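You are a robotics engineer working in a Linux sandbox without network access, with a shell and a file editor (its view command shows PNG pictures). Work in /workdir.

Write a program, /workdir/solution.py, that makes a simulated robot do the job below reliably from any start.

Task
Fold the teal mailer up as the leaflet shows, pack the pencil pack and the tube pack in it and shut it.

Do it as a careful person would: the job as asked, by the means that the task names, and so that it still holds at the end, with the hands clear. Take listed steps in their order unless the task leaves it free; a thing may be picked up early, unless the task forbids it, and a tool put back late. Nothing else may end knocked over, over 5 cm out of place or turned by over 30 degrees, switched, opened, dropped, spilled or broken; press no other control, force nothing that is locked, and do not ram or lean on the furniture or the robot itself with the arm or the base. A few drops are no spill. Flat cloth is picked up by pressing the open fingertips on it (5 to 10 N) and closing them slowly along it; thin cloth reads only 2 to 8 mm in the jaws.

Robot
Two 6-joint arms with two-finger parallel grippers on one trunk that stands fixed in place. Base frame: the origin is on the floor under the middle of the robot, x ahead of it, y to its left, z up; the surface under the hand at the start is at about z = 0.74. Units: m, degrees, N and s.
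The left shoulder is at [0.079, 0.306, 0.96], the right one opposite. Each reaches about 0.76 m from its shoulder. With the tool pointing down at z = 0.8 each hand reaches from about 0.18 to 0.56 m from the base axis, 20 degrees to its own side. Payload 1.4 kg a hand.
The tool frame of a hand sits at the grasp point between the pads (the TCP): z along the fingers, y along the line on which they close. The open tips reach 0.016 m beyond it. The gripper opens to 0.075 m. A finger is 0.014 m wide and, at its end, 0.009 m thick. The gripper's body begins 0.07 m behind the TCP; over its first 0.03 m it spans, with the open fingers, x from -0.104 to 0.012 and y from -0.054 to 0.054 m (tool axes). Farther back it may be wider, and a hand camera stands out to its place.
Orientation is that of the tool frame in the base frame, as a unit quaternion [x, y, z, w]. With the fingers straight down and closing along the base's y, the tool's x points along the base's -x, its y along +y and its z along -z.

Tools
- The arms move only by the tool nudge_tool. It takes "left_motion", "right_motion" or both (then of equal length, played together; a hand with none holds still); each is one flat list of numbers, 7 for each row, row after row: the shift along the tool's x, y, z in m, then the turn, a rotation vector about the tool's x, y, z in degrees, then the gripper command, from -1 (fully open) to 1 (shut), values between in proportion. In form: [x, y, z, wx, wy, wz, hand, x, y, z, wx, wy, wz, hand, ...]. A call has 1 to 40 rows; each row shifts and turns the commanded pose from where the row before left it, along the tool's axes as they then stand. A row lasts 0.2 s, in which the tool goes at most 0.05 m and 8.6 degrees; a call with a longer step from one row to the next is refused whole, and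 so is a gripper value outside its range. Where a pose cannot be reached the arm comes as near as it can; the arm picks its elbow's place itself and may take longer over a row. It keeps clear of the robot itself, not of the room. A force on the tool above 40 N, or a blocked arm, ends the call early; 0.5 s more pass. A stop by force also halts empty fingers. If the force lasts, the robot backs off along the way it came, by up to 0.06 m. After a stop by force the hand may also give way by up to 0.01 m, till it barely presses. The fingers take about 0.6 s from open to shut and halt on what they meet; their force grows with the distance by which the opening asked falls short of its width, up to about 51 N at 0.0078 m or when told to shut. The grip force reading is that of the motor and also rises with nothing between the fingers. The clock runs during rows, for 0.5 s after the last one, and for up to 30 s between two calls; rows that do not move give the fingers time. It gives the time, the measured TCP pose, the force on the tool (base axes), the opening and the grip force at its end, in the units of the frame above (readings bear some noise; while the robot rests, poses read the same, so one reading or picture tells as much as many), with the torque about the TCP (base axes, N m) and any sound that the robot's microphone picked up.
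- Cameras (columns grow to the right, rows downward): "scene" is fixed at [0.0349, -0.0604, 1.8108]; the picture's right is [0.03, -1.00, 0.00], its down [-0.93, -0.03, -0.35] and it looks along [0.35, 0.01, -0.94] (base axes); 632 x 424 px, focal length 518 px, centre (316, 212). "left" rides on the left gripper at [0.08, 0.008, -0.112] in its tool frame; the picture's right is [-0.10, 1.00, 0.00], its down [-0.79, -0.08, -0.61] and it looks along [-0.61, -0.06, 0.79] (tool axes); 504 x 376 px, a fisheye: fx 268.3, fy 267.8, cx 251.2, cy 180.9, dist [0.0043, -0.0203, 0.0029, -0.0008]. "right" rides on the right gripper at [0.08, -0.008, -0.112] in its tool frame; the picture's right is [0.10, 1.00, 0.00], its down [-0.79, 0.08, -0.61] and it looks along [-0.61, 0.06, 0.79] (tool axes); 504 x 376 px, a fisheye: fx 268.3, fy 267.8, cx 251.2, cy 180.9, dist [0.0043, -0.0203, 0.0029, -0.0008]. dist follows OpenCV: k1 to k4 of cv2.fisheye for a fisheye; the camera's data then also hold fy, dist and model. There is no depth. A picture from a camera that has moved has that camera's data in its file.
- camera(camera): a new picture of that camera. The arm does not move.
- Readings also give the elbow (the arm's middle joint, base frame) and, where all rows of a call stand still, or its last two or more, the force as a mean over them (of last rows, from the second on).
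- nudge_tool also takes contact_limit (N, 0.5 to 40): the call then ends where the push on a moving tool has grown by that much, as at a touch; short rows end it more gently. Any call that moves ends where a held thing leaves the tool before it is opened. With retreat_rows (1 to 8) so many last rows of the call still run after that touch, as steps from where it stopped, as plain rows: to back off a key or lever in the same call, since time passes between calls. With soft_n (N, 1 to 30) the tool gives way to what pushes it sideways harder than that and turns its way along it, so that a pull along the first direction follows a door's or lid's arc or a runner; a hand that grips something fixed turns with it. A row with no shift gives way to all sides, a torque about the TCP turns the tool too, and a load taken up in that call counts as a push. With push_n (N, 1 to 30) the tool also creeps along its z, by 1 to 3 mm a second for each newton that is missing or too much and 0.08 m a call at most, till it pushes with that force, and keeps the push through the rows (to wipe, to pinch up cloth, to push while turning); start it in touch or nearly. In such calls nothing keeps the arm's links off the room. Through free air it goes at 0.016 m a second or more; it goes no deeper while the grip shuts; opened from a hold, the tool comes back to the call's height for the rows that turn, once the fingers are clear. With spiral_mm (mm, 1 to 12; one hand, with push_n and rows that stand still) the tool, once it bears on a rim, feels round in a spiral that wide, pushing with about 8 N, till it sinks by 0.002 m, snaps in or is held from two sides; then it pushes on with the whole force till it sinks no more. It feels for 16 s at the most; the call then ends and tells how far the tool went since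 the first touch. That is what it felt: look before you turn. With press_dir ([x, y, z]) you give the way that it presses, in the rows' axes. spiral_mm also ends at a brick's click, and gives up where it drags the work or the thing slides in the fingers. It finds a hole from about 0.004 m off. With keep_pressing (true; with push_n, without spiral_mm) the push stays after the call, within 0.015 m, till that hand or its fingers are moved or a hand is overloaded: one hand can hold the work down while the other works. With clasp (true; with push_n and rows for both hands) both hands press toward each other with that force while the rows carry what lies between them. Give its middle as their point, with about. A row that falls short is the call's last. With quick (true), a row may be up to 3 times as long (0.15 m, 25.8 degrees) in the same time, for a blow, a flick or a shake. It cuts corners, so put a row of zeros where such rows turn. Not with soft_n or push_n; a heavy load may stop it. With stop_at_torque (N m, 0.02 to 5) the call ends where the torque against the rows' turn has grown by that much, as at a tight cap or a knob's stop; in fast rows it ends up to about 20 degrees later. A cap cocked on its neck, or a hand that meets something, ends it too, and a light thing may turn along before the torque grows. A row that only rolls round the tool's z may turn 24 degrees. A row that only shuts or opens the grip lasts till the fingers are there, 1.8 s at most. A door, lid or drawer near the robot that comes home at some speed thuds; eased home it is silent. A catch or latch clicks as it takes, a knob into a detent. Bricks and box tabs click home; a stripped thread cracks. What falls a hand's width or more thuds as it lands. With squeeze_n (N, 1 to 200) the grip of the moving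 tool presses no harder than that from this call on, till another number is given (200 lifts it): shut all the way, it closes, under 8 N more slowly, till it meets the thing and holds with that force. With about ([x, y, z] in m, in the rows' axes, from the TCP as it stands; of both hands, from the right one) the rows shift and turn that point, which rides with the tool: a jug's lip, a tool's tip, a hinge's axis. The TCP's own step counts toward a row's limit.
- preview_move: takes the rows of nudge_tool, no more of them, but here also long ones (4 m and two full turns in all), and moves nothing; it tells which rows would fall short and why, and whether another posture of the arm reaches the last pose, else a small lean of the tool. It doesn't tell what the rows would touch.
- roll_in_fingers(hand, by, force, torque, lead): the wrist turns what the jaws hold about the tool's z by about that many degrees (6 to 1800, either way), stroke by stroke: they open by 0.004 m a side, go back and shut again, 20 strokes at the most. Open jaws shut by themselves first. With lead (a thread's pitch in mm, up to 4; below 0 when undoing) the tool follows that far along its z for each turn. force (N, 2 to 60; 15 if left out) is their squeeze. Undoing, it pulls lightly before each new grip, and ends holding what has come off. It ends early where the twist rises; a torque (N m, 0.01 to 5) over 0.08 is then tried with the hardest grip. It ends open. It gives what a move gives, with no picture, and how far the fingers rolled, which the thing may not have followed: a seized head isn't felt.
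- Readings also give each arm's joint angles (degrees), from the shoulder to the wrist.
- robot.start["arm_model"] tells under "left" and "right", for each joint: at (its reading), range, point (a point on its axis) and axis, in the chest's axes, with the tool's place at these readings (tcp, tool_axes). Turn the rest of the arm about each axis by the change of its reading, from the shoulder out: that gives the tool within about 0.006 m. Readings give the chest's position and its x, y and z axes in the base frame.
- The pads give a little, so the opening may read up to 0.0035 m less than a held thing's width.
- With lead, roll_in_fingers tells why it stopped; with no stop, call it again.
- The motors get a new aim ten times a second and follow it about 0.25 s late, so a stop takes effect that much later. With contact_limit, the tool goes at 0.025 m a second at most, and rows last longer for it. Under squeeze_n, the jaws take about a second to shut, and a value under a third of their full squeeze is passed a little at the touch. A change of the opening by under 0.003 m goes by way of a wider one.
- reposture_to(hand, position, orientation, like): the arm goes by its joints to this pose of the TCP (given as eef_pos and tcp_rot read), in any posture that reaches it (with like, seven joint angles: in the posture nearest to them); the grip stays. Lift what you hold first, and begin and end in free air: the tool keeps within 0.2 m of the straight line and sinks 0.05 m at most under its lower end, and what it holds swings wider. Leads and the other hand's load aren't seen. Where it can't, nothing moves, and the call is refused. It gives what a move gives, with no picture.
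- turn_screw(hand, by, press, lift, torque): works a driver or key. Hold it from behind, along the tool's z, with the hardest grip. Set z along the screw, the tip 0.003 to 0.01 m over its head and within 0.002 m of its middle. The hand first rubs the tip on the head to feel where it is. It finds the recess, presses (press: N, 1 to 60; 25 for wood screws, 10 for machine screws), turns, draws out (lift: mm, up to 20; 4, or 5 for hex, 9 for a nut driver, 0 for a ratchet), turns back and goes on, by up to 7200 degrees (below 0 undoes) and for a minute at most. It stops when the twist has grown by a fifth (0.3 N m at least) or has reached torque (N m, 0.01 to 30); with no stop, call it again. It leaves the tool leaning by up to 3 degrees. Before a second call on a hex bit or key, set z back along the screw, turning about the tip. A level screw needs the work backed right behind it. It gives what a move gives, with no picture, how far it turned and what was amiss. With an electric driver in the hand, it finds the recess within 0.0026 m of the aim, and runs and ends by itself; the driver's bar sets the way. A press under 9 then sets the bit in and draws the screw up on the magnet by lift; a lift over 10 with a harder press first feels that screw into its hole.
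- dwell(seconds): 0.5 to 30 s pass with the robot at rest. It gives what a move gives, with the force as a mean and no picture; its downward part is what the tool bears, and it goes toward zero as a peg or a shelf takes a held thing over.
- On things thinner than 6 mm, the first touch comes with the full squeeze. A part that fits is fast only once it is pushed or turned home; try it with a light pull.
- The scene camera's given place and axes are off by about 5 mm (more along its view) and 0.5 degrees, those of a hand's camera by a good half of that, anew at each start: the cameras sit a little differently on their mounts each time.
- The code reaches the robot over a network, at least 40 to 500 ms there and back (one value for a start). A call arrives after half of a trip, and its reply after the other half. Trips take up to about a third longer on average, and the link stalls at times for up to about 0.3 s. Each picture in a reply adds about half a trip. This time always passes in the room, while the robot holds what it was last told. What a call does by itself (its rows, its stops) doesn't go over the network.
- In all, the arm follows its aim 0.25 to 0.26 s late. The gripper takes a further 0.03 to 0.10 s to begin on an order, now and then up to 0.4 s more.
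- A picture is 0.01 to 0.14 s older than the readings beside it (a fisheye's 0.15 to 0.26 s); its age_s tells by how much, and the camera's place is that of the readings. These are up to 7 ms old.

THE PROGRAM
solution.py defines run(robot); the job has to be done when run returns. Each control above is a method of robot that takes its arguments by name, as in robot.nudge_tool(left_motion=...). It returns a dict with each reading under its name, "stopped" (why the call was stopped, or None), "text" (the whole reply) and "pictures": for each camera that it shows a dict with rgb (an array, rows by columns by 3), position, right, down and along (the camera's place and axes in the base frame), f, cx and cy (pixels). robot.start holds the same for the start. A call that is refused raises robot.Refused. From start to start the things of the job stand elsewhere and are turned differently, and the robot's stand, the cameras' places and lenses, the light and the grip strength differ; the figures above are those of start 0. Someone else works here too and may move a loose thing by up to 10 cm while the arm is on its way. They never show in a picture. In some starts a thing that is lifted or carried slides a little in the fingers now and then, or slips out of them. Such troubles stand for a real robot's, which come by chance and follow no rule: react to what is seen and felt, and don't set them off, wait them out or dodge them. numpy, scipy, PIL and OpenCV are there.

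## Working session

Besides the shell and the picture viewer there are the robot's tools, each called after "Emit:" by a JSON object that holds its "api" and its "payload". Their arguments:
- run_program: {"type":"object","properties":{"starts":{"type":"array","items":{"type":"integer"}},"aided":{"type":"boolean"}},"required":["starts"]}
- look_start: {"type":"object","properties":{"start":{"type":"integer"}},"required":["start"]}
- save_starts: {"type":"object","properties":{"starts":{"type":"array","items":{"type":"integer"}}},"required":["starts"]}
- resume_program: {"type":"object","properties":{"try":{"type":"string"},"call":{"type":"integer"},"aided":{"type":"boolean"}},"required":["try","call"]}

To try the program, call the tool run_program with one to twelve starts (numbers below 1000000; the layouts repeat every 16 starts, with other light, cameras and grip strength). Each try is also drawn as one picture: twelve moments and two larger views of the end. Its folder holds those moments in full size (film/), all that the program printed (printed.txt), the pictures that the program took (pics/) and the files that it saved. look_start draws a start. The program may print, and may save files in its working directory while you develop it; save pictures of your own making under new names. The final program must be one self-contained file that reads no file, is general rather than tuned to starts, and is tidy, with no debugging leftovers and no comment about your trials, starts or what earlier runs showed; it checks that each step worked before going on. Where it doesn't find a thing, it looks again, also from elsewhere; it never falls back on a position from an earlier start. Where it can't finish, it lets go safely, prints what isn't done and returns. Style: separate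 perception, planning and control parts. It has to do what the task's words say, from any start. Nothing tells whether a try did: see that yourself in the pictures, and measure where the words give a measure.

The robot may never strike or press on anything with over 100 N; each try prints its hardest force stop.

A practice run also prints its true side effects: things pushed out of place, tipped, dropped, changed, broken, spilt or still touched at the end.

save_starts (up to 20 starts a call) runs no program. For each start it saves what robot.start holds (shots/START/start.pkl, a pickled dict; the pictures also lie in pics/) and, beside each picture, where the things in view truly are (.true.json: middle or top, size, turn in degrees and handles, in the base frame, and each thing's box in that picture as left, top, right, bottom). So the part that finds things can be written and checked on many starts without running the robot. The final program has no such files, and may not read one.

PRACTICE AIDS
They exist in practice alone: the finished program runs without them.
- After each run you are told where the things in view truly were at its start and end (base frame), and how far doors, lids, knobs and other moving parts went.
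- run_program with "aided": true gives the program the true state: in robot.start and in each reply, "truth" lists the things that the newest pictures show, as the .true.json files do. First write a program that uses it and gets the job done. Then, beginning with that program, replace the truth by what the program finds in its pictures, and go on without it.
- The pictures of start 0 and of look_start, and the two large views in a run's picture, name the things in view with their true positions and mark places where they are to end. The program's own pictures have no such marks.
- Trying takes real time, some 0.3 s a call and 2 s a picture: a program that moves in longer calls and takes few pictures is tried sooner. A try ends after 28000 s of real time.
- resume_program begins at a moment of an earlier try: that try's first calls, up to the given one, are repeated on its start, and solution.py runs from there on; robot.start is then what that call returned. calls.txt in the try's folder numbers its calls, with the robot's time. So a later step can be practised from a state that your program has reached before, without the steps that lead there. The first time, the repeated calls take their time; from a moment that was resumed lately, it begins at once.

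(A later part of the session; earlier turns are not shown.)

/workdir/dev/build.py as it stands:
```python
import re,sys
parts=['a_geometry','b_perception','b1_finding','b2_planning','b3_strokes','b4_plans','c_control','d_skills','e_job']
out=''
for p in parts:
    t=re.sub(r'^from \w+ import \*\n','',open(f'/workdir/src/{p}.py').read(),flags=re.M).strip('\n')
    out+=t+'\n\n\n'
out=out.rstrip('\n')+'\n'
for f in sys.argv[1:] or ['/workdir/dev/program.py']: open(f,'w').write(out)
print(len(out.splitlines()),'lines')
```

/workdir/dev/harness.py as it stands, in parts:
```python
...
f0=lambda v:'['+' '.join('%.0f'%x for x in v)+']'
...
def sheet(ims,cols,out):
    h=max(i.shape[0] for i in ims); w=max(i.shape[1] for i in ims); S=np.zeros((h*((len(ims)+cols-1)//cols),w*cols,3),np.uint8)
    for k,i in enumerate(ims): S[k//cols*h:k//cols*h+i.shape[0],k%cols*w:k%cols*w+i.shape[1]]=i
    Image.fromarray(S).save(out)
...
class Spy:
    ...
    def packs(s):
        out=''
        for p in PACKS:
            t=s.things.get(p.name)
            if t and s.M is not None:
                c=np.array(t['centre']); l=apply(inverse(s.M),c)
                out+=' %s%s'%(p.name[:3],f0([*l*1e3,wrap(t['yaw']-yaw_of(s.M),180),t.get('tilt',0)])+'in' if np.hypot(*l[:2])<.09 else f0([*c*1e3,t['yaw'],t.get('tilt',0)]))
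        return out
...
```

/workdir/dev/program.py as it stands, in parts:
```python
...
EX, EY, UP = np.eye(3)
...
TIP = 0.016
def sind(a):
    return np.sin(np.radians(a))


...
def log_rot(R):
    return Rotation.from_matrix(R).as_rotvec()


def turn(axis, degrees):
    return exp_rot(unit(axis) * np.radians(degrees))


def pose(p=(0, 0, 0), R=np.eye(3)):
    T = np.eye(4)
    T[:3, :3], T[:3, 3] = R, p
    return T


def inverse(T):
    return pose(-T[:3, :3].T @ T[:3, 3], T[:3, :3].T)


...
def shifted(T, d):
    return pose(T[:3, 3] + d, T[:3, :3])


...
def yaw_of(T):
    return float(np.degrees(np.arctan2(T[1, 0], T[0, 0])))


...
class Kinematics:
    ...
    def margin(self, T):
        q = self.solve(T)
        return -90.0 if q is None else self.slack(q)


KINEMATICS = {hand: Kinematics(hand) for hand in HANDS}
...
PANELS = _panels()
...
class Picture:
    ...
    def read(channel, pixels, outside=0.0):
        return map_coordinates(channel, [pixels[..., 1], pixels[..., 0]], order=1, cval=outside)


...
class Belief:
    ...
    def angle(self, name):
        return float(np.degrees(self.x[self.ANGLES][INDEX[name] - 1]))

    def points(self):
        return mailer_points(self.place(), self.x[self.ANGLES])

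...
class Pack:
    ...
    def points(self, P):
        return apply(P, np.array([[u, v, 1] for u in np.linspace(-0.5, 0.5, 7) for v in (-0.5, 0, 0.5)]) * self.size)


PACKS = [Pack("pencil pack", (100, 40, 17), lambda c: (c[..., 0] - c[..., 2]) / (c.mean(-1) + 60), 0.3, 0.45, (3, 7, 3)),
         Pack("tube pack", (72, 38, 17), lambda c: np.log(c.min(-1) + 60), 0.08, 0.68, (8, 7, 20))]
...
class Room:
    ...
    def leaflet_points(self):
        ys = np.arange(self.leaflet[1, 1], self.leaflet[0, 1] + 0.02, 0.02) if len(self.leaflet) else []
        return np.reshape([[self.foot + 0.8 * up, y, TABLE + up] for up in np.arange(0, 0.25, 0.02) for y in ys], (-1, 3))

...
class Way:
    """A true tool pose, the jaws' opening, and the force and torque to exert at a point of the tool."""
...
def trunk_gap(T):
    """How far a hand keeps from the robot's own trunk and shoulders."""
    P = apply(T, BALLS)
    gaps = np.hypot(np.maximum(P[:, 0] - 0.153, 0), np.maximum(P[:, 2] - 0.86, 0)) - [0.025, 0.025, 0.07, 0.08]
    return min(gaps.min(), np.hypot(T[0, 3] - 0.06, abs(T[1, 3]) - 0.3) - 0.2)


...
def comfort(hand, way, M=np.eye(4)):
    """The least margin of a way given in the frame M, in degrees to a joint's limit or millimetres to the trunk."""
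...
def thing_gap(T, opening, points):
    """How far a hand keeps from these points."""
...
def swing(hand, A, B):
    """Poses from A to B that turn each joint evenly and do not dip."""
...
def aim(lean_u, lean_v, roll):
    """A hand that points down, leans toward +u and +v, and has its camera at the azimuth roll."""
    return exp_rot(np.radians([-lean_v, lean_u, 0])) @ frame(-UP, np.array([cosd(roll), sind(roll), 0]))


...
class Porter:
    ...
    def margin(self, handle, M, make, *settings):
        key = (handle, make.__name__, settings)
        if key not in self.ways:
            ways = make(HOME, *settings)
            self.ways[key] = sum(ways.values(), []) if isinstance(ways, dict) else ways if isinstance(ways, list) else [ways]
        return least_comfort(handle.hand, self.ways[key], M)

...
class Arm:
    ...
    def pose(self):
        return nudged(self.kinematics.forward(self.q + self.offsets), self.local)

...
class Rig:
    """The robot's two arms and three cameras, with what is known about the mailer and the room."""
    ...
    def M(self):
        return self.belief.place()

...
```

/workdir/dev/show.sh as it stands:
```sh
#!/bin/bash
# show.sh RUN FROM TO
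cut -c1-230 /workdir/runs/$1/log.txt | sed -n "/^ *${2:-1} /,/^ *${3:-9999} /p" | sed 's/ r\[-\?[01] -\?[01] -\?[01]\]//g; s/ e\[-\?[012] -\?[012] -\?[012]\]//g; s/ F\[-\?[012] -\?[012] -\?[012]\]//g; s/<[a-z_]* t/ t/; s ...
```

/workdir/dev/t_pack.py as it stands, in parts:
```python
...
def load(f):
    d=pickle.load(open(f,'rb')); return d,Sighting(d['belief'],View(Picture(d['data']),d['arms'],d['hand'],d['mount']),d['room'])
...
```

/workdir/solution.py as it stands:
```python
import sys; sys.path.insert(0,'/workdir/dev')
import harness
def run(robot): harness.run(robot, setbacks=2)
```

View /tmp/a.png

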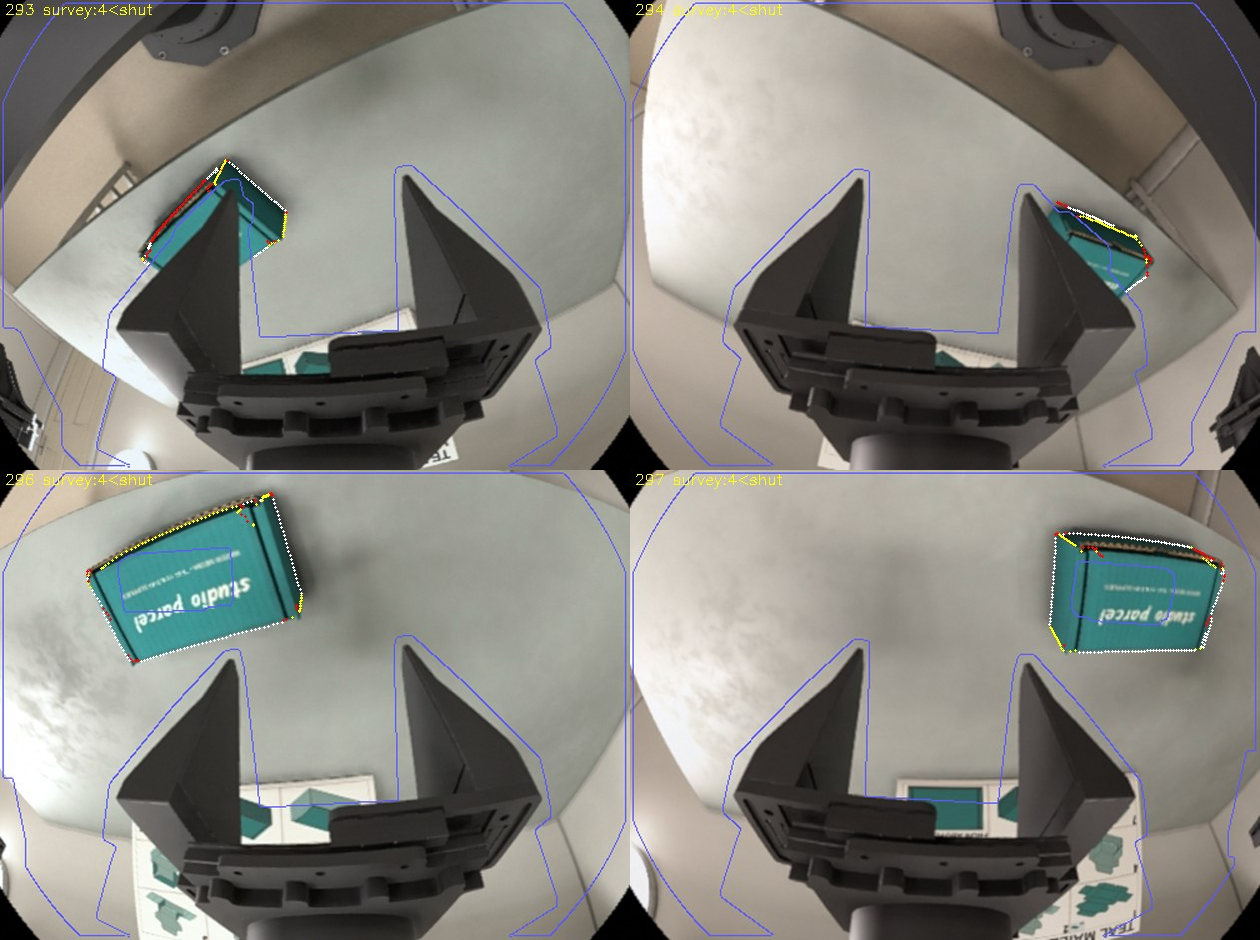

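```bash
cd /workdir; grep -n "LAY\b\|PK\b" dev/t_plan.py | head; python - <<'E'
import re
s=open('/workdir/dev/t_plan.py').read()
print(s[:2500])
E
grep -n "STEP\|SETBACK" runs/078_start7/log.txt | cut -c1-150; dev/show.sh 078_start7 1 999 | tail -42
```

```text
3:LAY={0:(.343,-.154,-101,.24,.67),1:(.432,.087,-90,.30,.72),2:(.414,0,67,.20,.60),3:(.352,0,-92,.25,.66),4:(.532,-.037,60,.25,.70),5:(.521,-.236,157,.31,.71),6:(.419,-.023,-88,.24,.66),7:(.317,.066,-131,.16,.59),8:(.302,-.113,-81,.20,.64),9:(.497,.101,-133,.30,.73),10:(.434,.147,-73,.25,.66),11:(.42,-.096,-115,.29,.70),12:(.364,-.069,-70,.24,.65),13:(.47,-.169,135,.30,.72),14:(.467,-.059,139,.26,.67),15:(.437,-.029,108,.18,.61)}
4:PK={0:((.491,.234,89),(.56,-.453,-72)),1:((.622,.324,5),(.609,-.161,160)),2:((.414,.299,69),(.459,-.219,69)),3:((.392,.351,69),(.495,-.21,126)),4:((.551,.3,153),(.566,-.289,9)),5:((.375,.171,87),(.605,-.475,69)),6:((.596,.212,-102),(.58,-.294,-120)),7:((.396,.304,31),(.466,-.244,23)),8:((.283,.226,-61),(.562,-.282,-2)),9:((.546,.373,124),(.508,-.16,-11)),10:((.55,.419,118),(.585,-.052,-85)),11:((.562,.269,-137),(.618,-.369,166)),12:((.457,.299,68),(.619,-.341,-15)),13:((.485,.175,-83),(.61,-.422,-37)),14:((.339,.201,-173),(.526,-.356,163)),15:((.243,.261,123),(.362,-.258,140))}
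8:    x,y,yaw,edge,foot=LAY[k]; room=Room(); room.edge,room.foot=edge,foot; room.leaflet=np.array([[a,b] for a in (foot,foot+.2) for b in (y+.3,y-.3)])
9:    room.packs={p:table_pose(*P) for p,P in zip(PACKS,PK[k])}; b=Belief(); b.expect_place(table_pose(x,y,yaw),.001,1); return room,b
import sys,time; sys.path.insert(0,'/workdir/src')
from b4_plans import *
LAY={0:(.343,-.154,-101,.24,.67),1:(.432,.087,-90,.30,.72),2:(.414,0,67,.20,.60),3:(.352,0,-92,.25,.66),4:(.532,-.037,60,.25,.70),5:(.521,-.236,157,.31,.71),6:(.419,-.023,-88,.24,.66),7:(.317,.066,-131,.16,.59),8:(.302,-.113,-81,.20,.64),9:(.497,.101,-133,.30,.73),10:(.434,.147,-73,.25,.66),11:(.42,-.096,-115,.29,.70),12:(.364,-.069,-70,.24,.65),13:(.47,-.169,135,.30,.72),14:(.467,-.059,139,.26,.67),15:(.437,-.029,108,.18,.61)}
PK={0:((.491,.234,89),(.56,-.453,-72)),1:((.622,.324,5),(.609,-.161,160)),2:((.414,.299,69),(.459,-.219,69)),3:((.392,.351,69),(.495,-.21,126)),4:((.551,.3,153),(.566,-.289,9)),5:((.375,.171,87),(.605,-.475,69)),6:((.596,.212,-102),(.58,-.294,-120)),7:((.396,.304,31),(.466,-.244,23)),8:((.283,.226,-61),(.562,-.282,-2)),9:((.546,.373,124),(.508,-.16,-11)),10:((.55,.419,118),(.585,-.052,-85)),11:((.562,.269,-137),(.618,-.369,166)),12:((.457,.299,68),(.619,-.341,-15)),13:((.485,.175,-83),(.61,-.422,-37)),14:((.339,.201,-173),(.526,-.356,163)),15:((.243,.261,123),(.362,-.258,140))}
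fm=lambda M:'(%.2f %.2f %.0f)'%(M[0,3],M[1,3],yaw_of(M))
fh=lambda h:'-' if h is None else '%s %s s%d a%d p%d'%(h.name,h.hand[0],h.sense,h.along,h.pitch)
def setup(k):
    x,y,yaw,edge,foot=LAY[k]; room=Room(); room.edge,room.foot=edge,foot; room.leaflet=np.array([[a,b] for a in (foot,foot+.2) for b in (y+.3,y-.3)])
    room.packs={p:table_pose(*P) for p,P in zip(PACKS,PK[k])}; b=Belief(); b.expect_place(table_pose(x,y,yaw),.001,1); return room,b
if __name__=='__main__':
  for k in map(int,sys.argv[1:]):
    room,b=setup(k); S=[Stations(room,s) for s in (1,-1)]; t=time.time(); print(k,fm(b.place()))
    try:
      for n in range(4):
        M=b.place(); hop,goal=Porter(b,room).plan(M,[s.front for s in S]); S=[s for s in S if s.front is goal]
        print('   pinch',fh(hop.pinch),'| hold',fh(hop.handle),hop.standing,hop.angle,'->',fm(hop.path[-1]),'m%.0f'%hop.margin,'t%.0f'%(time.time()-t))
        area=working_area(M,hop.path,S[0],room)
        for p,P in list(room.packs.items()):
            if distance_to(area,p,P)<.025:
                pl=parking_places(p,P,area,room); pts=np.vstack([b.points(),room.points(p)]); tr=plan_transfer(p,P,pl,pts,.07) or plan_transfer(p,P,pl,pts,.07,True)
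                print('      park',p.name,'%.0f'%(distance_to(area,p,P)*1e3),tr and (tr.hand,fm(tr.place),round(tr.margin)))
                if tr: room.packs[p]=table_pose(*tr.place[:2,3],yaw_of(tr.place
2:STEP 0 find the things call 0 t0 wall 0 [317 66 -131]  pen[396 304 748 31 0] tub[466 -244 748 23 0]
14:STEP 1 stand the front wall call 4 t3 wall 28 [317 66 -131]  pen[396 304 748 31 0] tub[466 -244 748 23 0]
130:STEP 2 stand the back wall call 117 t282 wall 466 [364 -31 -180] front=76 fe+=-2 fe-=-2 tuck=52* pen[407 366 748 0 0] tub[494 -410 748 45 0]
138:SETBACK approach:8<clamp the right hand's camera does not find the mailer
158:SETBACK crease_back:29<back_wall stopped in row 4 (left hand): the force on the tool passed its limit at 40 N (the readings are from after the sto
188:STEP 3 fold the first side wall call 172 t432 wall 748 [368 -26 -180] back=90 be+=-41 be-=-41 front=60 fe+=-2 fe-=-2* lid=-41 tuck=16 pen[407 366 
248:STEP 4 fold the second side wall call 230 t592 wall 1079 [366 -2 -91] back=88* be+=-41* be-=89 front=91 fe-=90 in-=86 lid=-42 out-=90 top-=93 tuck
292:STEP 5 put the pencil pack in call 273 t704 wall 1242 [361 7 -88] back=88 be+=89 be-=89* front=91 fe+=90 fe-=89* in+=99 in-=87 lid=-42 out+=90 out
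304:STEP 6 put the tube pack in call 284 t735 wall 1277 [361 6 -88] back=88 be+=89 be-=89 front=91 fe+=90 fe-=89* in+=99 in-=87 lid=-42 out+=90 out-=9
312:SETBACK approach:7<stow stopped in row 26 (right hand): the held thing left the tool; the commanded pose is now the measured one
255 roll_wall:8 t664/1192 [356 7 -89]tilt9 in+=2 out+=4 |R[191 -11 21] w0.1 g45 
256 roll_wall:9 t665/1194 [358 3 -89]tilt1 in+=8 out+=16 top+=9 |L[-80 -9 9] e[1 -2 -3] F[-1 -0 9] w8.7 g35 
257 roll_wall:12 t668/1197 [359 3 -89] be+=90 fe+=90 in+=12 out+=90 top+=32 |L[-80 -8 9] e[1 -2 -3] F[-1 -1 11] w8.7 g34 |R[95 -10 64] F[4 -2 3] w35.5 
258 roll_wall:13 t670/1199 [359 3 -89] in+=9 top+=93 |L[-81 -8 9] e[1 -2 -3] F[1 -1 9] w8.8 g35 |R[79 -10 45] e[4 -0 -4] w46.4 
259 let_go:6 t672/1202 [359 3 -89] top-=92 |L[-79 -24 89] w30.2 
260 retire:5 t676/1205 [359 3 -89]  |L[-390 -52 234] w75.2 
261 roll_wall:17 t679/1208 [359 -4 -88] in+=56 top+=99 |R[88 -11 26] e[8 -1 1] r[-1 -2 -0] w31.3 g1 
262 roll_wall:18 t681/1210 [359 -3 -88] in+=91 top+=76 |R[91 -10 26] e[3 0 6] F[3 -1 6] w20.9 g10 
263 roll_wall:19 t682/1212 [361 8 -88]tilt1 in+=103 |R[83 -7 21] e[-2 3 2] F[-1 0 3] w8.8 g34 
264 roll_wall:21 t684/1213 [361 8 -88]tilt1  |R[83 -7 21] e[-2 3 2] w8.8 g35 
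265 roll_wall:22 t685/1214 [361 8 -88]tilt1  |R[84 -8 18] e[-1 2 10] F[2 -3 23] w8.8 g34 
266 let_go:6 t688/1216 [361 7 -88] in+=100 top+=79 |R[84 -24 96] w29.4 
267 stands:4 t692/1218 [361 7 -88]  |R[81 0 115] w0.0 g45 
   268 CHOOSE right stands:5<side_wall [58, -63] n117 s0.84 a0.99 dM[2 3 -1]
269 press_ridge:3 t700/1232 [361 7 -88]  |R[81 -2 64] w0.0 g45 
270 press_ridge:5 t700/1233 [361 7 -88] in+=99 top+=80 |R[82 -4 60] e[1 -4 -2] F[-1 0 6] w0.0 g46 {'heard': 'click'}
271 press_ridge:8 t702/1235 [361 7 -88]  |R[80 -1 115] w0.0 g45 
272 stands:4 t704/1235 [361 7 -88]  |R[80 -1 115] w0.0 g45 
   273 CHOOSE right stands:5<side_wall [60, -82] n119 s0.83 a0.99 dM[2 3 -1]
STEP 5 put the pencil pack in call 273 t704 wall 1242 [361 7 -88] back=88 be+=89 be-=89* front=91 fe+=90 fe-=89* in+=99 in-=87 lid=-42 out+=90 out-=90* top+=80 top-=92 tuck=17 pen[407 366 748 0 0] tub[494 -410 748 45 0]
274 retire:5 t712/1247 [361 7 -88]  |R[394 -73 238] w74.8 
275 take:8 t714/1249 [361 7 -88]  |L[-353 63 78] w75.2 
   276 PACK pencil pack left spot:3<take q0.97 [416 362 740 -1] err[9 -4 -1] 0.5s
277 take:19 t717/1253 [361 7 -88]  |L[-353 61 -2] F[1 -2 8] w69.7 
278 take:21 t721/1257 [361 7 -88]  pen[406 364 749 0 0] tub[494 -410 748 45 0] |L[-352 62 6] e[3 1 2] w38.0 g28 
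279 take:23 t722/1258 [361 7 -88]  pen[407 364 821 0 0] tub[494 -410 748 45 0] |L[-352 62 78] e[3 1 -1] w38.0 g28 
280 approach:7 t728/1266 [361 7 -88]  pen[1 1 90 1 1]in tub[494 -410 748 45 0] |L[5 5 94] w38.0 g28 
   281 LOOK left approach:8<stow good n34 s0.94 a0.99 loc[-1 -1 -3] dM[2 5 -1] in+ 94/99 in- 95/87 top+ 86/80 top- 87/92  2.0s
282 put:4 t733/1274 [361 7 -88]  pen[0 4 11 -0 0]in tub[494 -410 748 45 0] |L[4 5 9] F[-1 -1 6] w38.0 g28 
283 put:7 t735/1276 [361 6 -88]  pen[0 5 11 -0 0]in tub[494 -410 748 45 0] |L[4 5 91] e[0 0 -3] w75.1 
   284 PACK pencil pack left spot:3<stow q0.95 [372 -1 743 90] err[6 -7 -2] 0.4s
STEP 6 put the tube pack in call 284 t735 wall 1277 [361 6 -88] back=88 be+=89 be-=89 front=91 fe+=90 fe-=89* in+=99 in-=87 lid=-42 out+=90 out-=90 top+=80 top-=92 tuck=17* pen[0 5 11 -0 0]in tub[494 -410 748 45 0]
285 retire:5 t741/1281 [361 6 -88]  |L[-387 -60 232] w75.1 
286 take:8 t743/1283 [361 6 -88]  |R[419 117 82] w74.8 
   287 PACK tube pack right spot:3<take q1.00 [493 -415 740 44] err[-1 -5 -1] 0.4s
288 take:19 t746/1287 [361 6 -88]  |R[422 117 -0] e[0 -3 -3] F[-1 -1 5] w70.5 
289 take:21 t750/1289 [361 6 -88]  pen[0 5 11 -0 0]in tub[493 -409 749 45 0] |R[422 119 6] w37.1 g27 
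290 take:23 t751/1290 [361 6 -88]  pen[0 5 11 -0 0]in tub[496 -409 814 45 1] |R[422 121 78] e[0 0 -3] w36.7 g27 
291 approach:7 t757/1295 [362 6 -88] lid=-44 pen[1 4 11 -0 0]in tub[45 31 57 23 90]in |R[55 49 183] e[47 42 72] r[4 4 -7] w17.8 {'stopped': 'stopped in row 26 (right hand): the held thing left the tool; the comm
SETBACK approach:7<stow stopped in row 26 (right hand): the held thing left the tool; the commanded pose is now the measured one
END [362 6 -88] back=87 be+=89 be-=89* front=91 fe+=90 fe-=89* in+=99 in-=87* lid=-44 out+=90 out-=90* top+=80 top-=92 tuck=17 pen[1 4 11 -0 0]in tub[45 31 57 23 90]in
wall {'nudge_tool': 892, 'camera': 101, 'reposture_to': 1} cpu 218 rss 141
```

```bash
cd /workdir; dev/show.sh 078_start9 250 297 | cut -c1-200; cat runs/078_start7/printed.txt | tail -5 | cut -c1-400
```

```text
250 retire:5 t614/1069 [374 9 -88]  |R[388 -86 240] e[-3 -2 4] w75.0 
251 take:8 t619/1071 [374 9 -88]  |L[-366 177 78] w74.9 
   252 PACK pencil pack left spot:3<take q0.96 [550 367 740 123] err[4 -6 -1] 0.6s
253 take:19 t622/1075 [374 9 -88]  |L[-354 178 -0] e[4 -5 1] F[-1 -2 7] w70.1 
254 take:21 t626/1077 [374 9 -88]  pen[544 371 749 124 0] tub[414 -459 748 0 0] |L[-355 182 4] e[4 -1 -1] w38.3 g27 
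255 take:23 t627/1078 [374 9 -88]  pen[545 372 820 124 0] tub[414 -459 748 0 0] |L[-355 182 76] e[4 -1 -4] w38.3 g28 
SETBACK route:24 the left hand finds no free way to [0.382 0.001 0.85 ]
256 let_go:6 t630/1080 [374 9 -88]  pen[545 371 748 124 0] tub[414 -459 748 0 0] |L[-355 182 129] F[1 -3 -1] w62.4 
257 retire:5 t635/1082 [374 9 -88]  |L[-390 -67 231] w75.1 
258 retire:5 t637/1084 [374 9 -88]  |L[-268 -70 233] w75.1 |R[269 -80 234] w75.0 
   259 LOOK left survey:4 sound n48 s0.77 a0.91 dM[-0 -4 1]   4.9s
   260 LOOK right survey:4 sound n56 s0.93 a0.90 dM[4 -5 0]   4.7s
   261 PACK pencil pack None find:13<put_in q0.03 [341 -637 740 90] err[-204 -1008 -34] 1.7s
   262 PACK pencil pack left find:13<put_in q0.19 [522 383 740 41] err[-23 12 -83] 1.6s
   263 PACK pencil pack right find:13<put_in q0.05 [436 -607 740 0] err[-109 -978 56] 1.7s
264 retire:5 t654/1117 [374 9 -88]  |L[-153 36 193] w75.1 |R[163 26 196] e[-1 3 1] F[0 -3 -0] w75.0 
   265 PACK pencil pack None find:13<put_in q0.16 [539 361 740 151] err[-6 -10 27] 1.2s
   266 PACK pencil pack left find:13<put_in q0.35 [537 362 740 95] err[-8 -9 -29] 1.3s
   267 PACK pencil pack right find:13<put_in q0.28 [544 341 740 99] err[-1 -30 -25] 1.5s
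268 retire:5 t660/1130 [374 9 -88]  |L[-242 -94 184] e[-2 3 0] w75.1 |R[241 -114 188] w75.0 
   269 PACK pencil pack None find:13<put_in q0.03 [576 146 740 117] err[31 -225 -7] 1.6s
   270 PACK pencil pack left find:13<put_in q0.07 [286 -115 740 1] err[-259 -486 57] 1.7s
   271 PACK pencil pack right find:13<put_in q0.48 [530 346 740 136] err[-15 -25 12] 1.6s
272 retire:5 t668/1143 [374 9 -88]  |L[-394 64 189] e[0 -0 -3] w75.1 |R[405 37 198] w75.0 
   273 PACK pencil pack None find:13<put_in q0.63 [541 362 740 119] err[-4 -9 -5] 1.5s
274 retire:5 t672/1148 [374 9 -88]  |R[391 -84 237] w75.0 
275 take:8 t676/1151 [374 9 -88]  |L[-350 185 80] F[-0 -4 -0] w75.1 
   276 PACK pencil pack left spot:3<take q0.95 [548 366 740 122] err[3 -5 -2] 0.5s
277 take:19 t679/1154 [374 9 -88]  |L[-353 185 -2] e[1 -7 -1] F[0 -1 5] w70.4 
278 take:21 t682/1157 [374 9 -88]  pen[544 370 749 122 0] tub[414 -459 748 0 0] |L[-353 190 4] w38.4 g28 
279 take:23 t684/1158 [374 9 -88]  pen[544 370 818 122 0] tub[414 -459 748 0 0] |L[-353 190 74] e[1 -1 -5] w38.4 g28 
280 approach:7 t693/1166 [374 9 -88]  pen[-16 17 184 16 6]in tub[414 -459 748 0 0] |L[-19 23 183] e[-22 16 89] r[4 -5 16] w38.4 g26 
281 approach:7 t695/1167 [374 9 -88]  pen[4 -2 94 -1 1]in tub[414 -459 748 0 0] |L[3 5 92] w38.4 g27 
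   282 LOOK left approach:8<stow good n42 s0.98 a0.99 loc[-2 -1 -3] dM[3 0 -1]   1.9s
283 put:4 t699/1174 [374 9 -88]  pen[0 6 11 -1 0]in tub[414 -459 748 0 0] |L[3 4 7] e[0 -3 -2] F[0 -1 8] w38.4 g28 
284 put:7 t702/1177 [376 9 -88]  pen[0 5 11 -1 0]in tub[414 -459 748 0 0] |L[5 4 90] w75.0 
   285 PACK pencil pack left spot:3<stow q0.93 [381 1 743 90] err[0 -8 -1] 0.4s
STEP 6 put the tube pack in call 285 t702 wall 1179 [376 9 -88] back=86 be+=89 be-=89 front=90 fe+=89 fe-=89* in+=92 in-=97 lid=-42 out+=90 out-=90 top+=87 top-=83 tuck=12* pen[0 5 11 -1 0]in tub[414 
286 retire:5 t708/1184 [376 9 -88]  |L[-389 -65 233] w75.0 
287 take:8 t710/1185 [376 9 -88]  |R[470 35 82] e[4 2 -2] w75.0 
   288 PACK tube pack right spot:3<take q1.00 [411 -467 740 -0] err[-3 -8 -0] 0.5s
289 take:19 t713/1189 [376 9 -88]  |R[475 24 1] F[-1 -1 6] w69.8 
290 take:21 t717/1192 [376 9 -88]  pen[0 5 11 -1 0]in tub[414 -464 749 0 0] |R[474 25 10] e[1 -1 3] w37.1 g27 
291 take:23 t718/1194 [376 9 -88]  pen[0 5 11 -1 0]in tub[415 -465 820 0 1] |R[474 26 81] w37.1 g27 
292 approach:7 t725/1199 [376 9 -88]  pen[0 5 11 -1 0]in tub[9 7 112 -0 1]in |R[7 8 112] w37.1 g27 
   293 LOOK right approach:8<stow good n51 s0.82 a0.99 dM[4 -0 -0]   2.3s
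294 put:4 t730/1207 [376 9 -88]  pen[0 5 11 -1 0]in tub[10 9 28 -0 1]in |R[7 7 26] F[-2 1 9] w37.1 g28 
295 put:7 t733/1210 [376 9 -88]  pen[0 5 11 -1 0]in tub[10 9 28 -0 0]in |R[8 7 110] w74.6 
   296 PACK tube pack right spot:3<stow q1.00 [385 -3 760 90] err[0 -2 -2] 0.3s
STEP 7 shut the lid call 296 t733 wall 1211 [376 9 -88] back=86 be+=89 be-=89* front=90 fe+=89 fe-=89* in+=92 in-=97 lid=-42 out+=90 out-=90* top+=87 top-=83 tuck=12 pen[0 5 11 -1 0]in tub[10 9 28 -0 
297 retire:5 t738/1213 [376 9 -88]  |R[392 -91 241] e[1 -2 5] w74.6 
call 143 crease_back:29<back_wall [365 -30 -179] back=30 front=59 fe+=-2 fe-=-2 lid=2 tuck=35 pen[407 366 748 0 0] tub[494 -410 748 45 0]
Setback while trying to stand the back wall: stopped in row 4 (left hand): the force on the tool passed its limit at 40 N (the readings are from after the stop); the commanded pose is now the measured one
call 291 approach:7<stow [362 6 -88] back=87 be+=89 be-=89* front=91 fe+=90 fe-=89* in+=99 in-=87* lid=-44 out+=90 out-=90* top+=80 top-=92 tuck=17 pen[1 4 11 -0 0]in tub[45 31 57 23 90]in
SETBACK stopped in row 26 (right hand): the held thing left the tool; the commanded pose is now the measured one
END 0@0 1@4 2@117 3@172 4@230 5@273 6@284 n 291 t757 wall1295 [362 6 -88] back=87 be+=89 be-=89* front=91 fe+=90 fe-=89* in+=99 in-=87* lid=-44 out+=90 out-=90* top+=80 top-=92 tuck=17 pen[1 4 11 -0 0]in tub[45 31 57 23 90]in
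```

```bash
cd /workdir; grep -n "STEP\|SETBACK" runs/078_start11/log.txt | cut -c1-250; cat > /tmp/t1.py <<'E'
import sys; sys.path.insert(0,'/workdir/dev')
from harness import *
d=pickle.load(open('/workdir/runs/078_start11/step5.pkl','rb')); job=d['job']; rig=job.rig; room=rig.room
pack=PACKS[0]; P=room.packs[pack]; print(f0([*P[:3,3]*1e3,yaw_of(P)]),f0([*rig.M[:3,3]*1e3,yaw_of(rig.M)]))
print({p.name:round(rig.belief.angle(p.name)) for p in PANELS[1:]})
pts=np.vstack([rig.belief.points(), room.leaflet_points()])
for roll in (0,180):
  for pitch in (-25,-10,0,10,25):
    R = aim(0, 0, roll) @ turn(EY, pitch)
    grip = pose([0, 0, 0.006 + 0.007 * sind(abs(pitch))] - R[:, 2] * TIP, R)
    T=P@grip
    out='roll %d pitch %d pick %.0f %.0f gap %.0f |'%(roll,pitch,comfort('left',Way(T)),comfort('left',Way(shifted(T,UP*.07))),thing_gap(T,.07,pts)*1e3)
    for ht in (0,180):
        T=rig.M@pose(pack.berth)@pose(R=turn(UP,ht))@grip
        out+=' place %.0f %.0f gap %.1f |'%(comfort('left',Way(T)),comfort('left',Way(shifted(T,UP*.07))),thing_gap(T,.048,pts)*1e3)
    print(out)
E
python /tmp/t1.py
```

```text
2:STEP 0 find the things call 0 t0 wall 1 [420 -96 -115]  pen[562 269 748 -137 0] tub[618 -369 748 166 0]
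11:STEP 1 stand the front wall call 4 t3 wall 50 [420 -96 -115]  pen[562 269 748 -137 0] tub[618 -369 748 166 0]
65:STEP 2 stand the back wall call 56 t135 wall 254 [386 -32 -180] front=76 fe+=-4 fe-=-4 out+=-2 pen[562 269 748 -137 0] tub[618 -369 748 166 0]
72:SETBACK tip_up:18<pinch stopped in row 2 (right hand): the force on the tool passed its limit at 40 N (the readings are from after the stop); the commanded pose is now the measured one
117:STEP 3 fold the first side wall call 106 t249 wall 429 [389 -17 179] back=90 be+=-41 be-=-41 front=60 fe+=-4 fe-=-4* lid=-41 tuck=11 pen[562 269 748 -137 0] tub[618 -369 748 166 0]
177:STEP 4 fold the second side wall call 164 t412 wall 793 [384 -1 -91] back=88* be+=-41* be-=89 front=90 fe-=89 in-=89 lid=-41 out-=90 top-=91 tuck=11* pen[562 269 748 -137 0] tub[618 -369 748 166 0]
223:STEP 5 put the pencil pack in call 209 t523 wall 977 [380 4 -90] back=88 be+=89 be-=89* front=90 fe+=89 fe-=89* in+=87 in-=89 lid=-42 out+=90 out-=90* top+=93 top-=90 tuck=11 pen[562 269 748 -137 0] tub[618 -369 748 166 0]
255:SETBACK put_in:22 the pencil pack cannot be brought into the mailer
291:SETBACK put_in:22 the pencil pack cannot be brought into the mailer
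[554 263 740 43] [374 5 740 -89]
{'front': 90, 'back': 89, 'lid': -43, 'tuck': 12, 'front ear+': 90, 'back ear+': 90, 'wing+': 0, 'outer+': 90, 'top+': 86, 'inner+': 94, 'front ear-': 88, 'back ear-': 90, 'wing-': 0, 'outer-': 92, 'top-': 87, 'inner-': 95}
roll 0 pitch -25 pick -90 -90 gap 73 | place -22 -22 gap -0.1 | place 65 53 gap 0.9 |
roll 0 pitch -10 pick -14 -14 gap 31 | place -15 -15 gap 0.9 | place 48 36 gap 1.3 |
roll 0 pitch 0 pick -11 -11 gap 28 | place -11 -11 gap 1.1 | place 35 23 gap 1.4 |
roll 0 pitch 10 pick -8 -8 gap 21 | place -8 -8 gap -8.5 | place 20 8 gap -8.8 |
roll 0 pitch 25 pick -6 -6 gap 5 | place -5 -5 gap -8.5 | place -90 -90 gap -9.8 |
roll 180 pitch -25 pick 57 45 gap 6 | place 65 53 gap 0.9 | place -22 -22 gap -0.1 |
roll 180 pitch -10 pick 36 24 gap 17 | place 48 36 gap 1.3 | place -15 -15 gap 0.9 |
roll 180 pitch 0 pick 12 -90 gap 32 | place 35 23 gap 1.4 | place -11 -11 gap 1.1 |
roll 180 pitch 10 pick -90 -90 gap 48 | place 20 8 gap -8.8 | place -8 -8 gap -8.5 |
roll 180 pitch 25 pick -90 -90 gap 79 | place -90 -90 gap -9.8 | place -5 -5 gap -8.5 |
```

```bash
cd /workdir; head -12 runs/078_start9/log.txt | cut -c1-200; python - <<'E'
import sys; sys.path.insert(0,'/workdir/dev')
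from harness import *
ims=[]
for n in (261,262,266,270):
    d=pickle.load(open(f'runs/078_start9/views/{n}.pkl','rb')); ims.append(np.asarray(d['data']['rgb']))
sheet(ims,2,'/tmp/a.png')
E
grep -h "PACK" runs/078_*/log.txt | grep "find_things" | awk '{print $3,$5,$7,$(NF-3),$(NF-2),$(NF-1)}' | column -c 200
```

```text
Mon Dec 21 17:15:31 2026
STEP 0 find the things call 0 t0 wall 0 [497 101 -133]  pen[546 373 748 124 0] tub[508 -160 748 -11 0]
1 retire:5<find_things t3/3 [497 101 -133]  |L[300 267 236] e[-0 -3 2] r[-1 0 -0] F[0 -0 -0] w75.3 g0 |R[298 -269 235] e[-2 1 1] r[0 0 -0] F[1 -1 0] w74.9 g0 
   ROOM edge 0.300 foot 0.729 [ 0.4  -0.06]
   2 LOOK scene find_things:10 good n96 s0.93 a1.00 loc[0 0 0] dM[-11 -10 0]   3.0s
   3 LOOK left find_things:10 good n89 s0.90 a0.99 loc[-0 1 -0] dM[-5 -3 0]   2.6s
   4 LOOK right find_things:10 good n48 s0.95 a0.99 loc[0 0 -0] dM[-4 -2 -0]   2.7s
   ROOM edge 0.304 foot 0.737 [ 0.38 -0.08]
   4 PACK pencil pack None find:13<find_things q0.07 [563 -122 740 18] err[17 -495 74] 1.3s
   4 PACK pencil pack left find:13<find_things q0.22 [550 380 740 133] err[4 7 9] 1.5s
   4 PACK pencil pack right find:13<find_things q0.08 [512 -107 740 128] err[-34 -480 4] 1.5s
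5 retire:5<more_views t20/64 [497 101 -133]  |L[29 -109 196] e[2 0 3] r[-0 -0 -0] F[2 -1 -1] w75.3 g0 |R[262 109 195] e[2 -1 0] r[-0 -0 -0] F[2 -1 -0] w74.9 g0 bash: column: command not found
```

View /tmp/a.png

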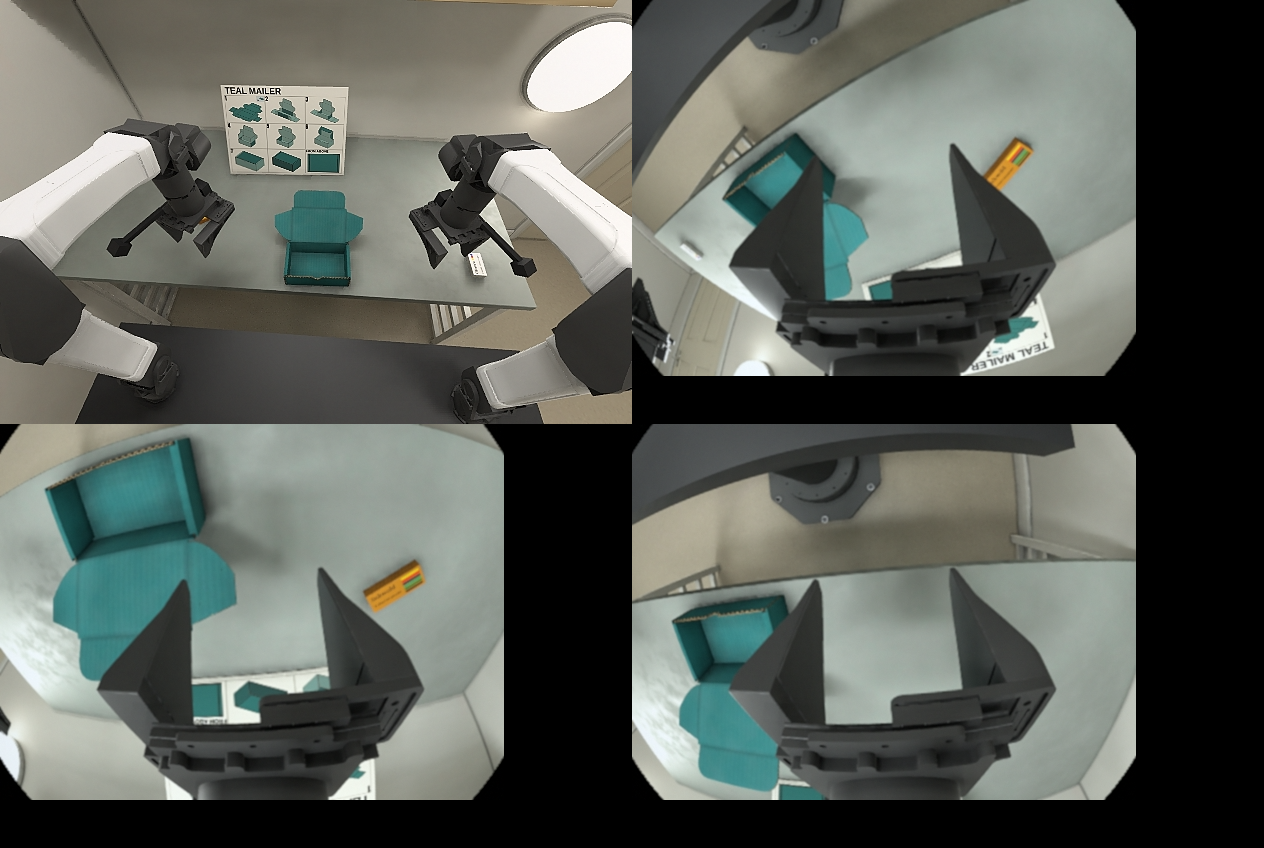

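```bash
cd /workdir; cat > dev/probe_near.py <<'E'
import sys; sys.path.insert(0,'/workdir/dev')
from program import *
def run(robot):
    rig=Rig(robot); hand='left'; arm=rig.arms[hand]; kin=KINEMATICS[hand]
    out=open('probe.txt','w'); seen=set()
    for (x,y) in ((.18,.30),(.20,.30),(.22,.30),(.25,.30),(.20,.20),(.20,.40),(.19,.05)):
      for lean in (0,20):
        line_='%.2f %.2f lean %d:'%(x,y,lean)
        for roll in range(0,360,45):
            T=pose([x,y,.765],aim(lean,0,roll)); S=pose([.33,y,.83],T[:3,:3])
            if kin.margin(T)<1 or kin.margin(S)<1: line_+=' %d:--'%roll; continue
            poses=swing(hand,arm.told,S)[2::3]+[S,T]; rows=[]; last=arm.told
            for P in poses:
                step=inverse(last)@P; last=P; rows+=[round(float(n),5) for n in (*step[:3,3],*np.degrees(log_rot(step[:3,:3])),-1)]
            try: r=robot.preview_move(left_motion=rows); txt=r['text']
            except robot.Refused as e: txt='REF '+str(e)
            print(x,y,lean,roll,len(poses),'model %.0f'%(trunk_gap(T)*1e3),txt.replace('\n',' ')[:600],file=out)
E
cat > solution.py <<'E'
import sys; sys.path.insert(0,'/workdir/dev')
from probe_near import run
E
python dev/build.py
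```

```text
2344 lines
```

Emit:
{"api": "run_program", "payload": {"starts": [15], "aided": true}}

```text
start 15: the program ran to its end; ended at 27 s after 74 calls; force stops 0; side effects: none; picture: runs/079_start15/film.png
truly, at the start (base frame, m): teal mailer middle [0.437, -0.029, 0.741], turned 108.0 degrees; pencil pack middle [0.243, 0.261, 0.748], turned 123.0 degrees; teal mailer inside top [0.433, -0.03, 0.743], turned 108.0 degrees; tube pack middle [0.362, -0.258, 0.748], turned 140.0 degrees; teal mailer left back ear middle [0.395, -0.155, 0.741], turned to 0.0 degrees (shut 90.0, open 0.0); teal mailer left lid wing middle [0.315, -0.171, 0.741], turned to 0.0 degrees (shut 90.0, open 0.0); teal mailer lid middle [0.285, -0.078, 0.741], turned to -0.0 degrees (shut 90.0, open 0.0); teal mailer back wall middle [0.36, -0.054, 0.741], turned to -0.0 degrees (shut 90.0, open 0.0); teal mailer left outer wall middle [0.473, -0.14, 0.741], turned to -0.0 degrees (shut 90.0, open 0.0); teal mailer left wall top middle [0.483, -0.171, 0.741], turned to -0.0 degrees (shut 90.0, open 0.0); teal mailer left inner wall middle [0.493, -0.201, 0.741], turned to -0.0 degrees (shut 90.0, open 0.0); teal mailer right inner wall middle [0.381, 0.144, 0.741], turned to -0.0 degrees (shut 90.0, open 0.0); teal mailer right back ear middle [0.328, 0.049, 0.741], turned to 0.0 degrees (shut 90.0, open 0.0); teal mailer right wall top middle [0.39, 0.114, 0.741], turned to -0.0 degrees (shut 90.0, open 0.0); teal mailer tuck flap middle [0.214, -0.101, 0.741], turned to -0.0 degrees (shut 90.0, open 0.0); teal mailer right outer wall middle [0.4, 0.083, 0.741], turned to -0.0 degrees (shut 90.0, open 0.0)
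truly, at the end (base frame, m): teal mailer middle [0.437, -0.029, 0.741], turned 108.0 degrees; pencil pack middle [0.243, 0.261, 0.748], turned 123.0 degrees; teal mailer inside top [0.433, -0.03, 0.743], turned 108.0 degrees; tube pack middle [0.362, -0.258, 0.748], turned 140.0 degrees; teal mailer left back ear middle [0.395, -0.155, 0.741], turned to 0.0 degrees (shut 90.0, open 0.0); teal mailer left lid wing middle [0.315, -0.171, 0.741], turned to 0.0 degrees (shut 90.0, open 0.0); teal mailer lid middle [0.285, -0.078, 0.741], turned to -0.0 degrees (shut 90.0, open 0.0); teal mailer back wall middle [0.36, -0.054, 0.741], turned to -0.0 degrees (shut 90.0, open 0.0); teal mailer left outer wall middle [0.473, -0.14, 0.741], turned to -0.0 degrees (shut 90.0, open 0.0); teal mailer left wall top middle [0.483, -0.171, 0.741], turned to -0.0 degrees (shut 90.0, open 0.0); teal mailer left inner wall middle [0.493, -0.201, 0.741], turned to -0.0 degrees (shut 90.0, open 0.0); teal mailer right inner wall middle [0.381, 0.144, 0.741], turned to -0.0 degrees (shut 90.0, open 0.0); teal mailer right back ear middle [0.328, 0.049, 0.741], turned to 0.0 degrees (shut 90.0, open 0.0); teal mailer right wall top middle [0.39, 0.114, 0.741], turned to -0.0 degrees (shut 90.0, open 0.0); teal mailer tuck flap middle [0.214, -0.101, 0.741], turned to -0.0 degrees (shut 90.0, open 0.0); teal mailer right outer wall middle [0.4, 0.083, 0.741], turned to -0.0 degrees (shut 90.0, open 0.0)
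truly, parts that move: teal mailer left back ear turns from 90 (shut) to 0 (open) degrees: 0 at the start, 0 to 0 on the way, 0 at the end; teal mailer left lid wing turns from 90 (shut) to 0 (open) degrees: 0 at the start, 0 to 0 on the way, 0 at the end; teal mailer lid turns from 90 (shut) to 0 (open) degrees: -0 at the start, -0 to -0 on the way, -0 at the end; teal mailer back wall turns from 90 (shut) to 0 (open) degrees: -0 at the start, -0 to -0 on the way, -0 at the end; teal mailer left outer wall turns from 90 (shut) to 0 (open) degrees: -0 at the start, -0 to -0 on the way, -0 at the end; teal mailer left wall top turns from 90 (shut) to 0 (open) degrees: -0 at the start, -0 to -0 on the way, -0 at the end; teal mailer left inner wall turns from 90 (shut) to 0 (open) degrees: -0 at the start, -0 to -0 on the way, -0 at the end; teal mailer right inner wall turns from 90 (shut) to 0 (open) degrees: -0 at the start, -0 to -0 on the way, -0 at the end
```

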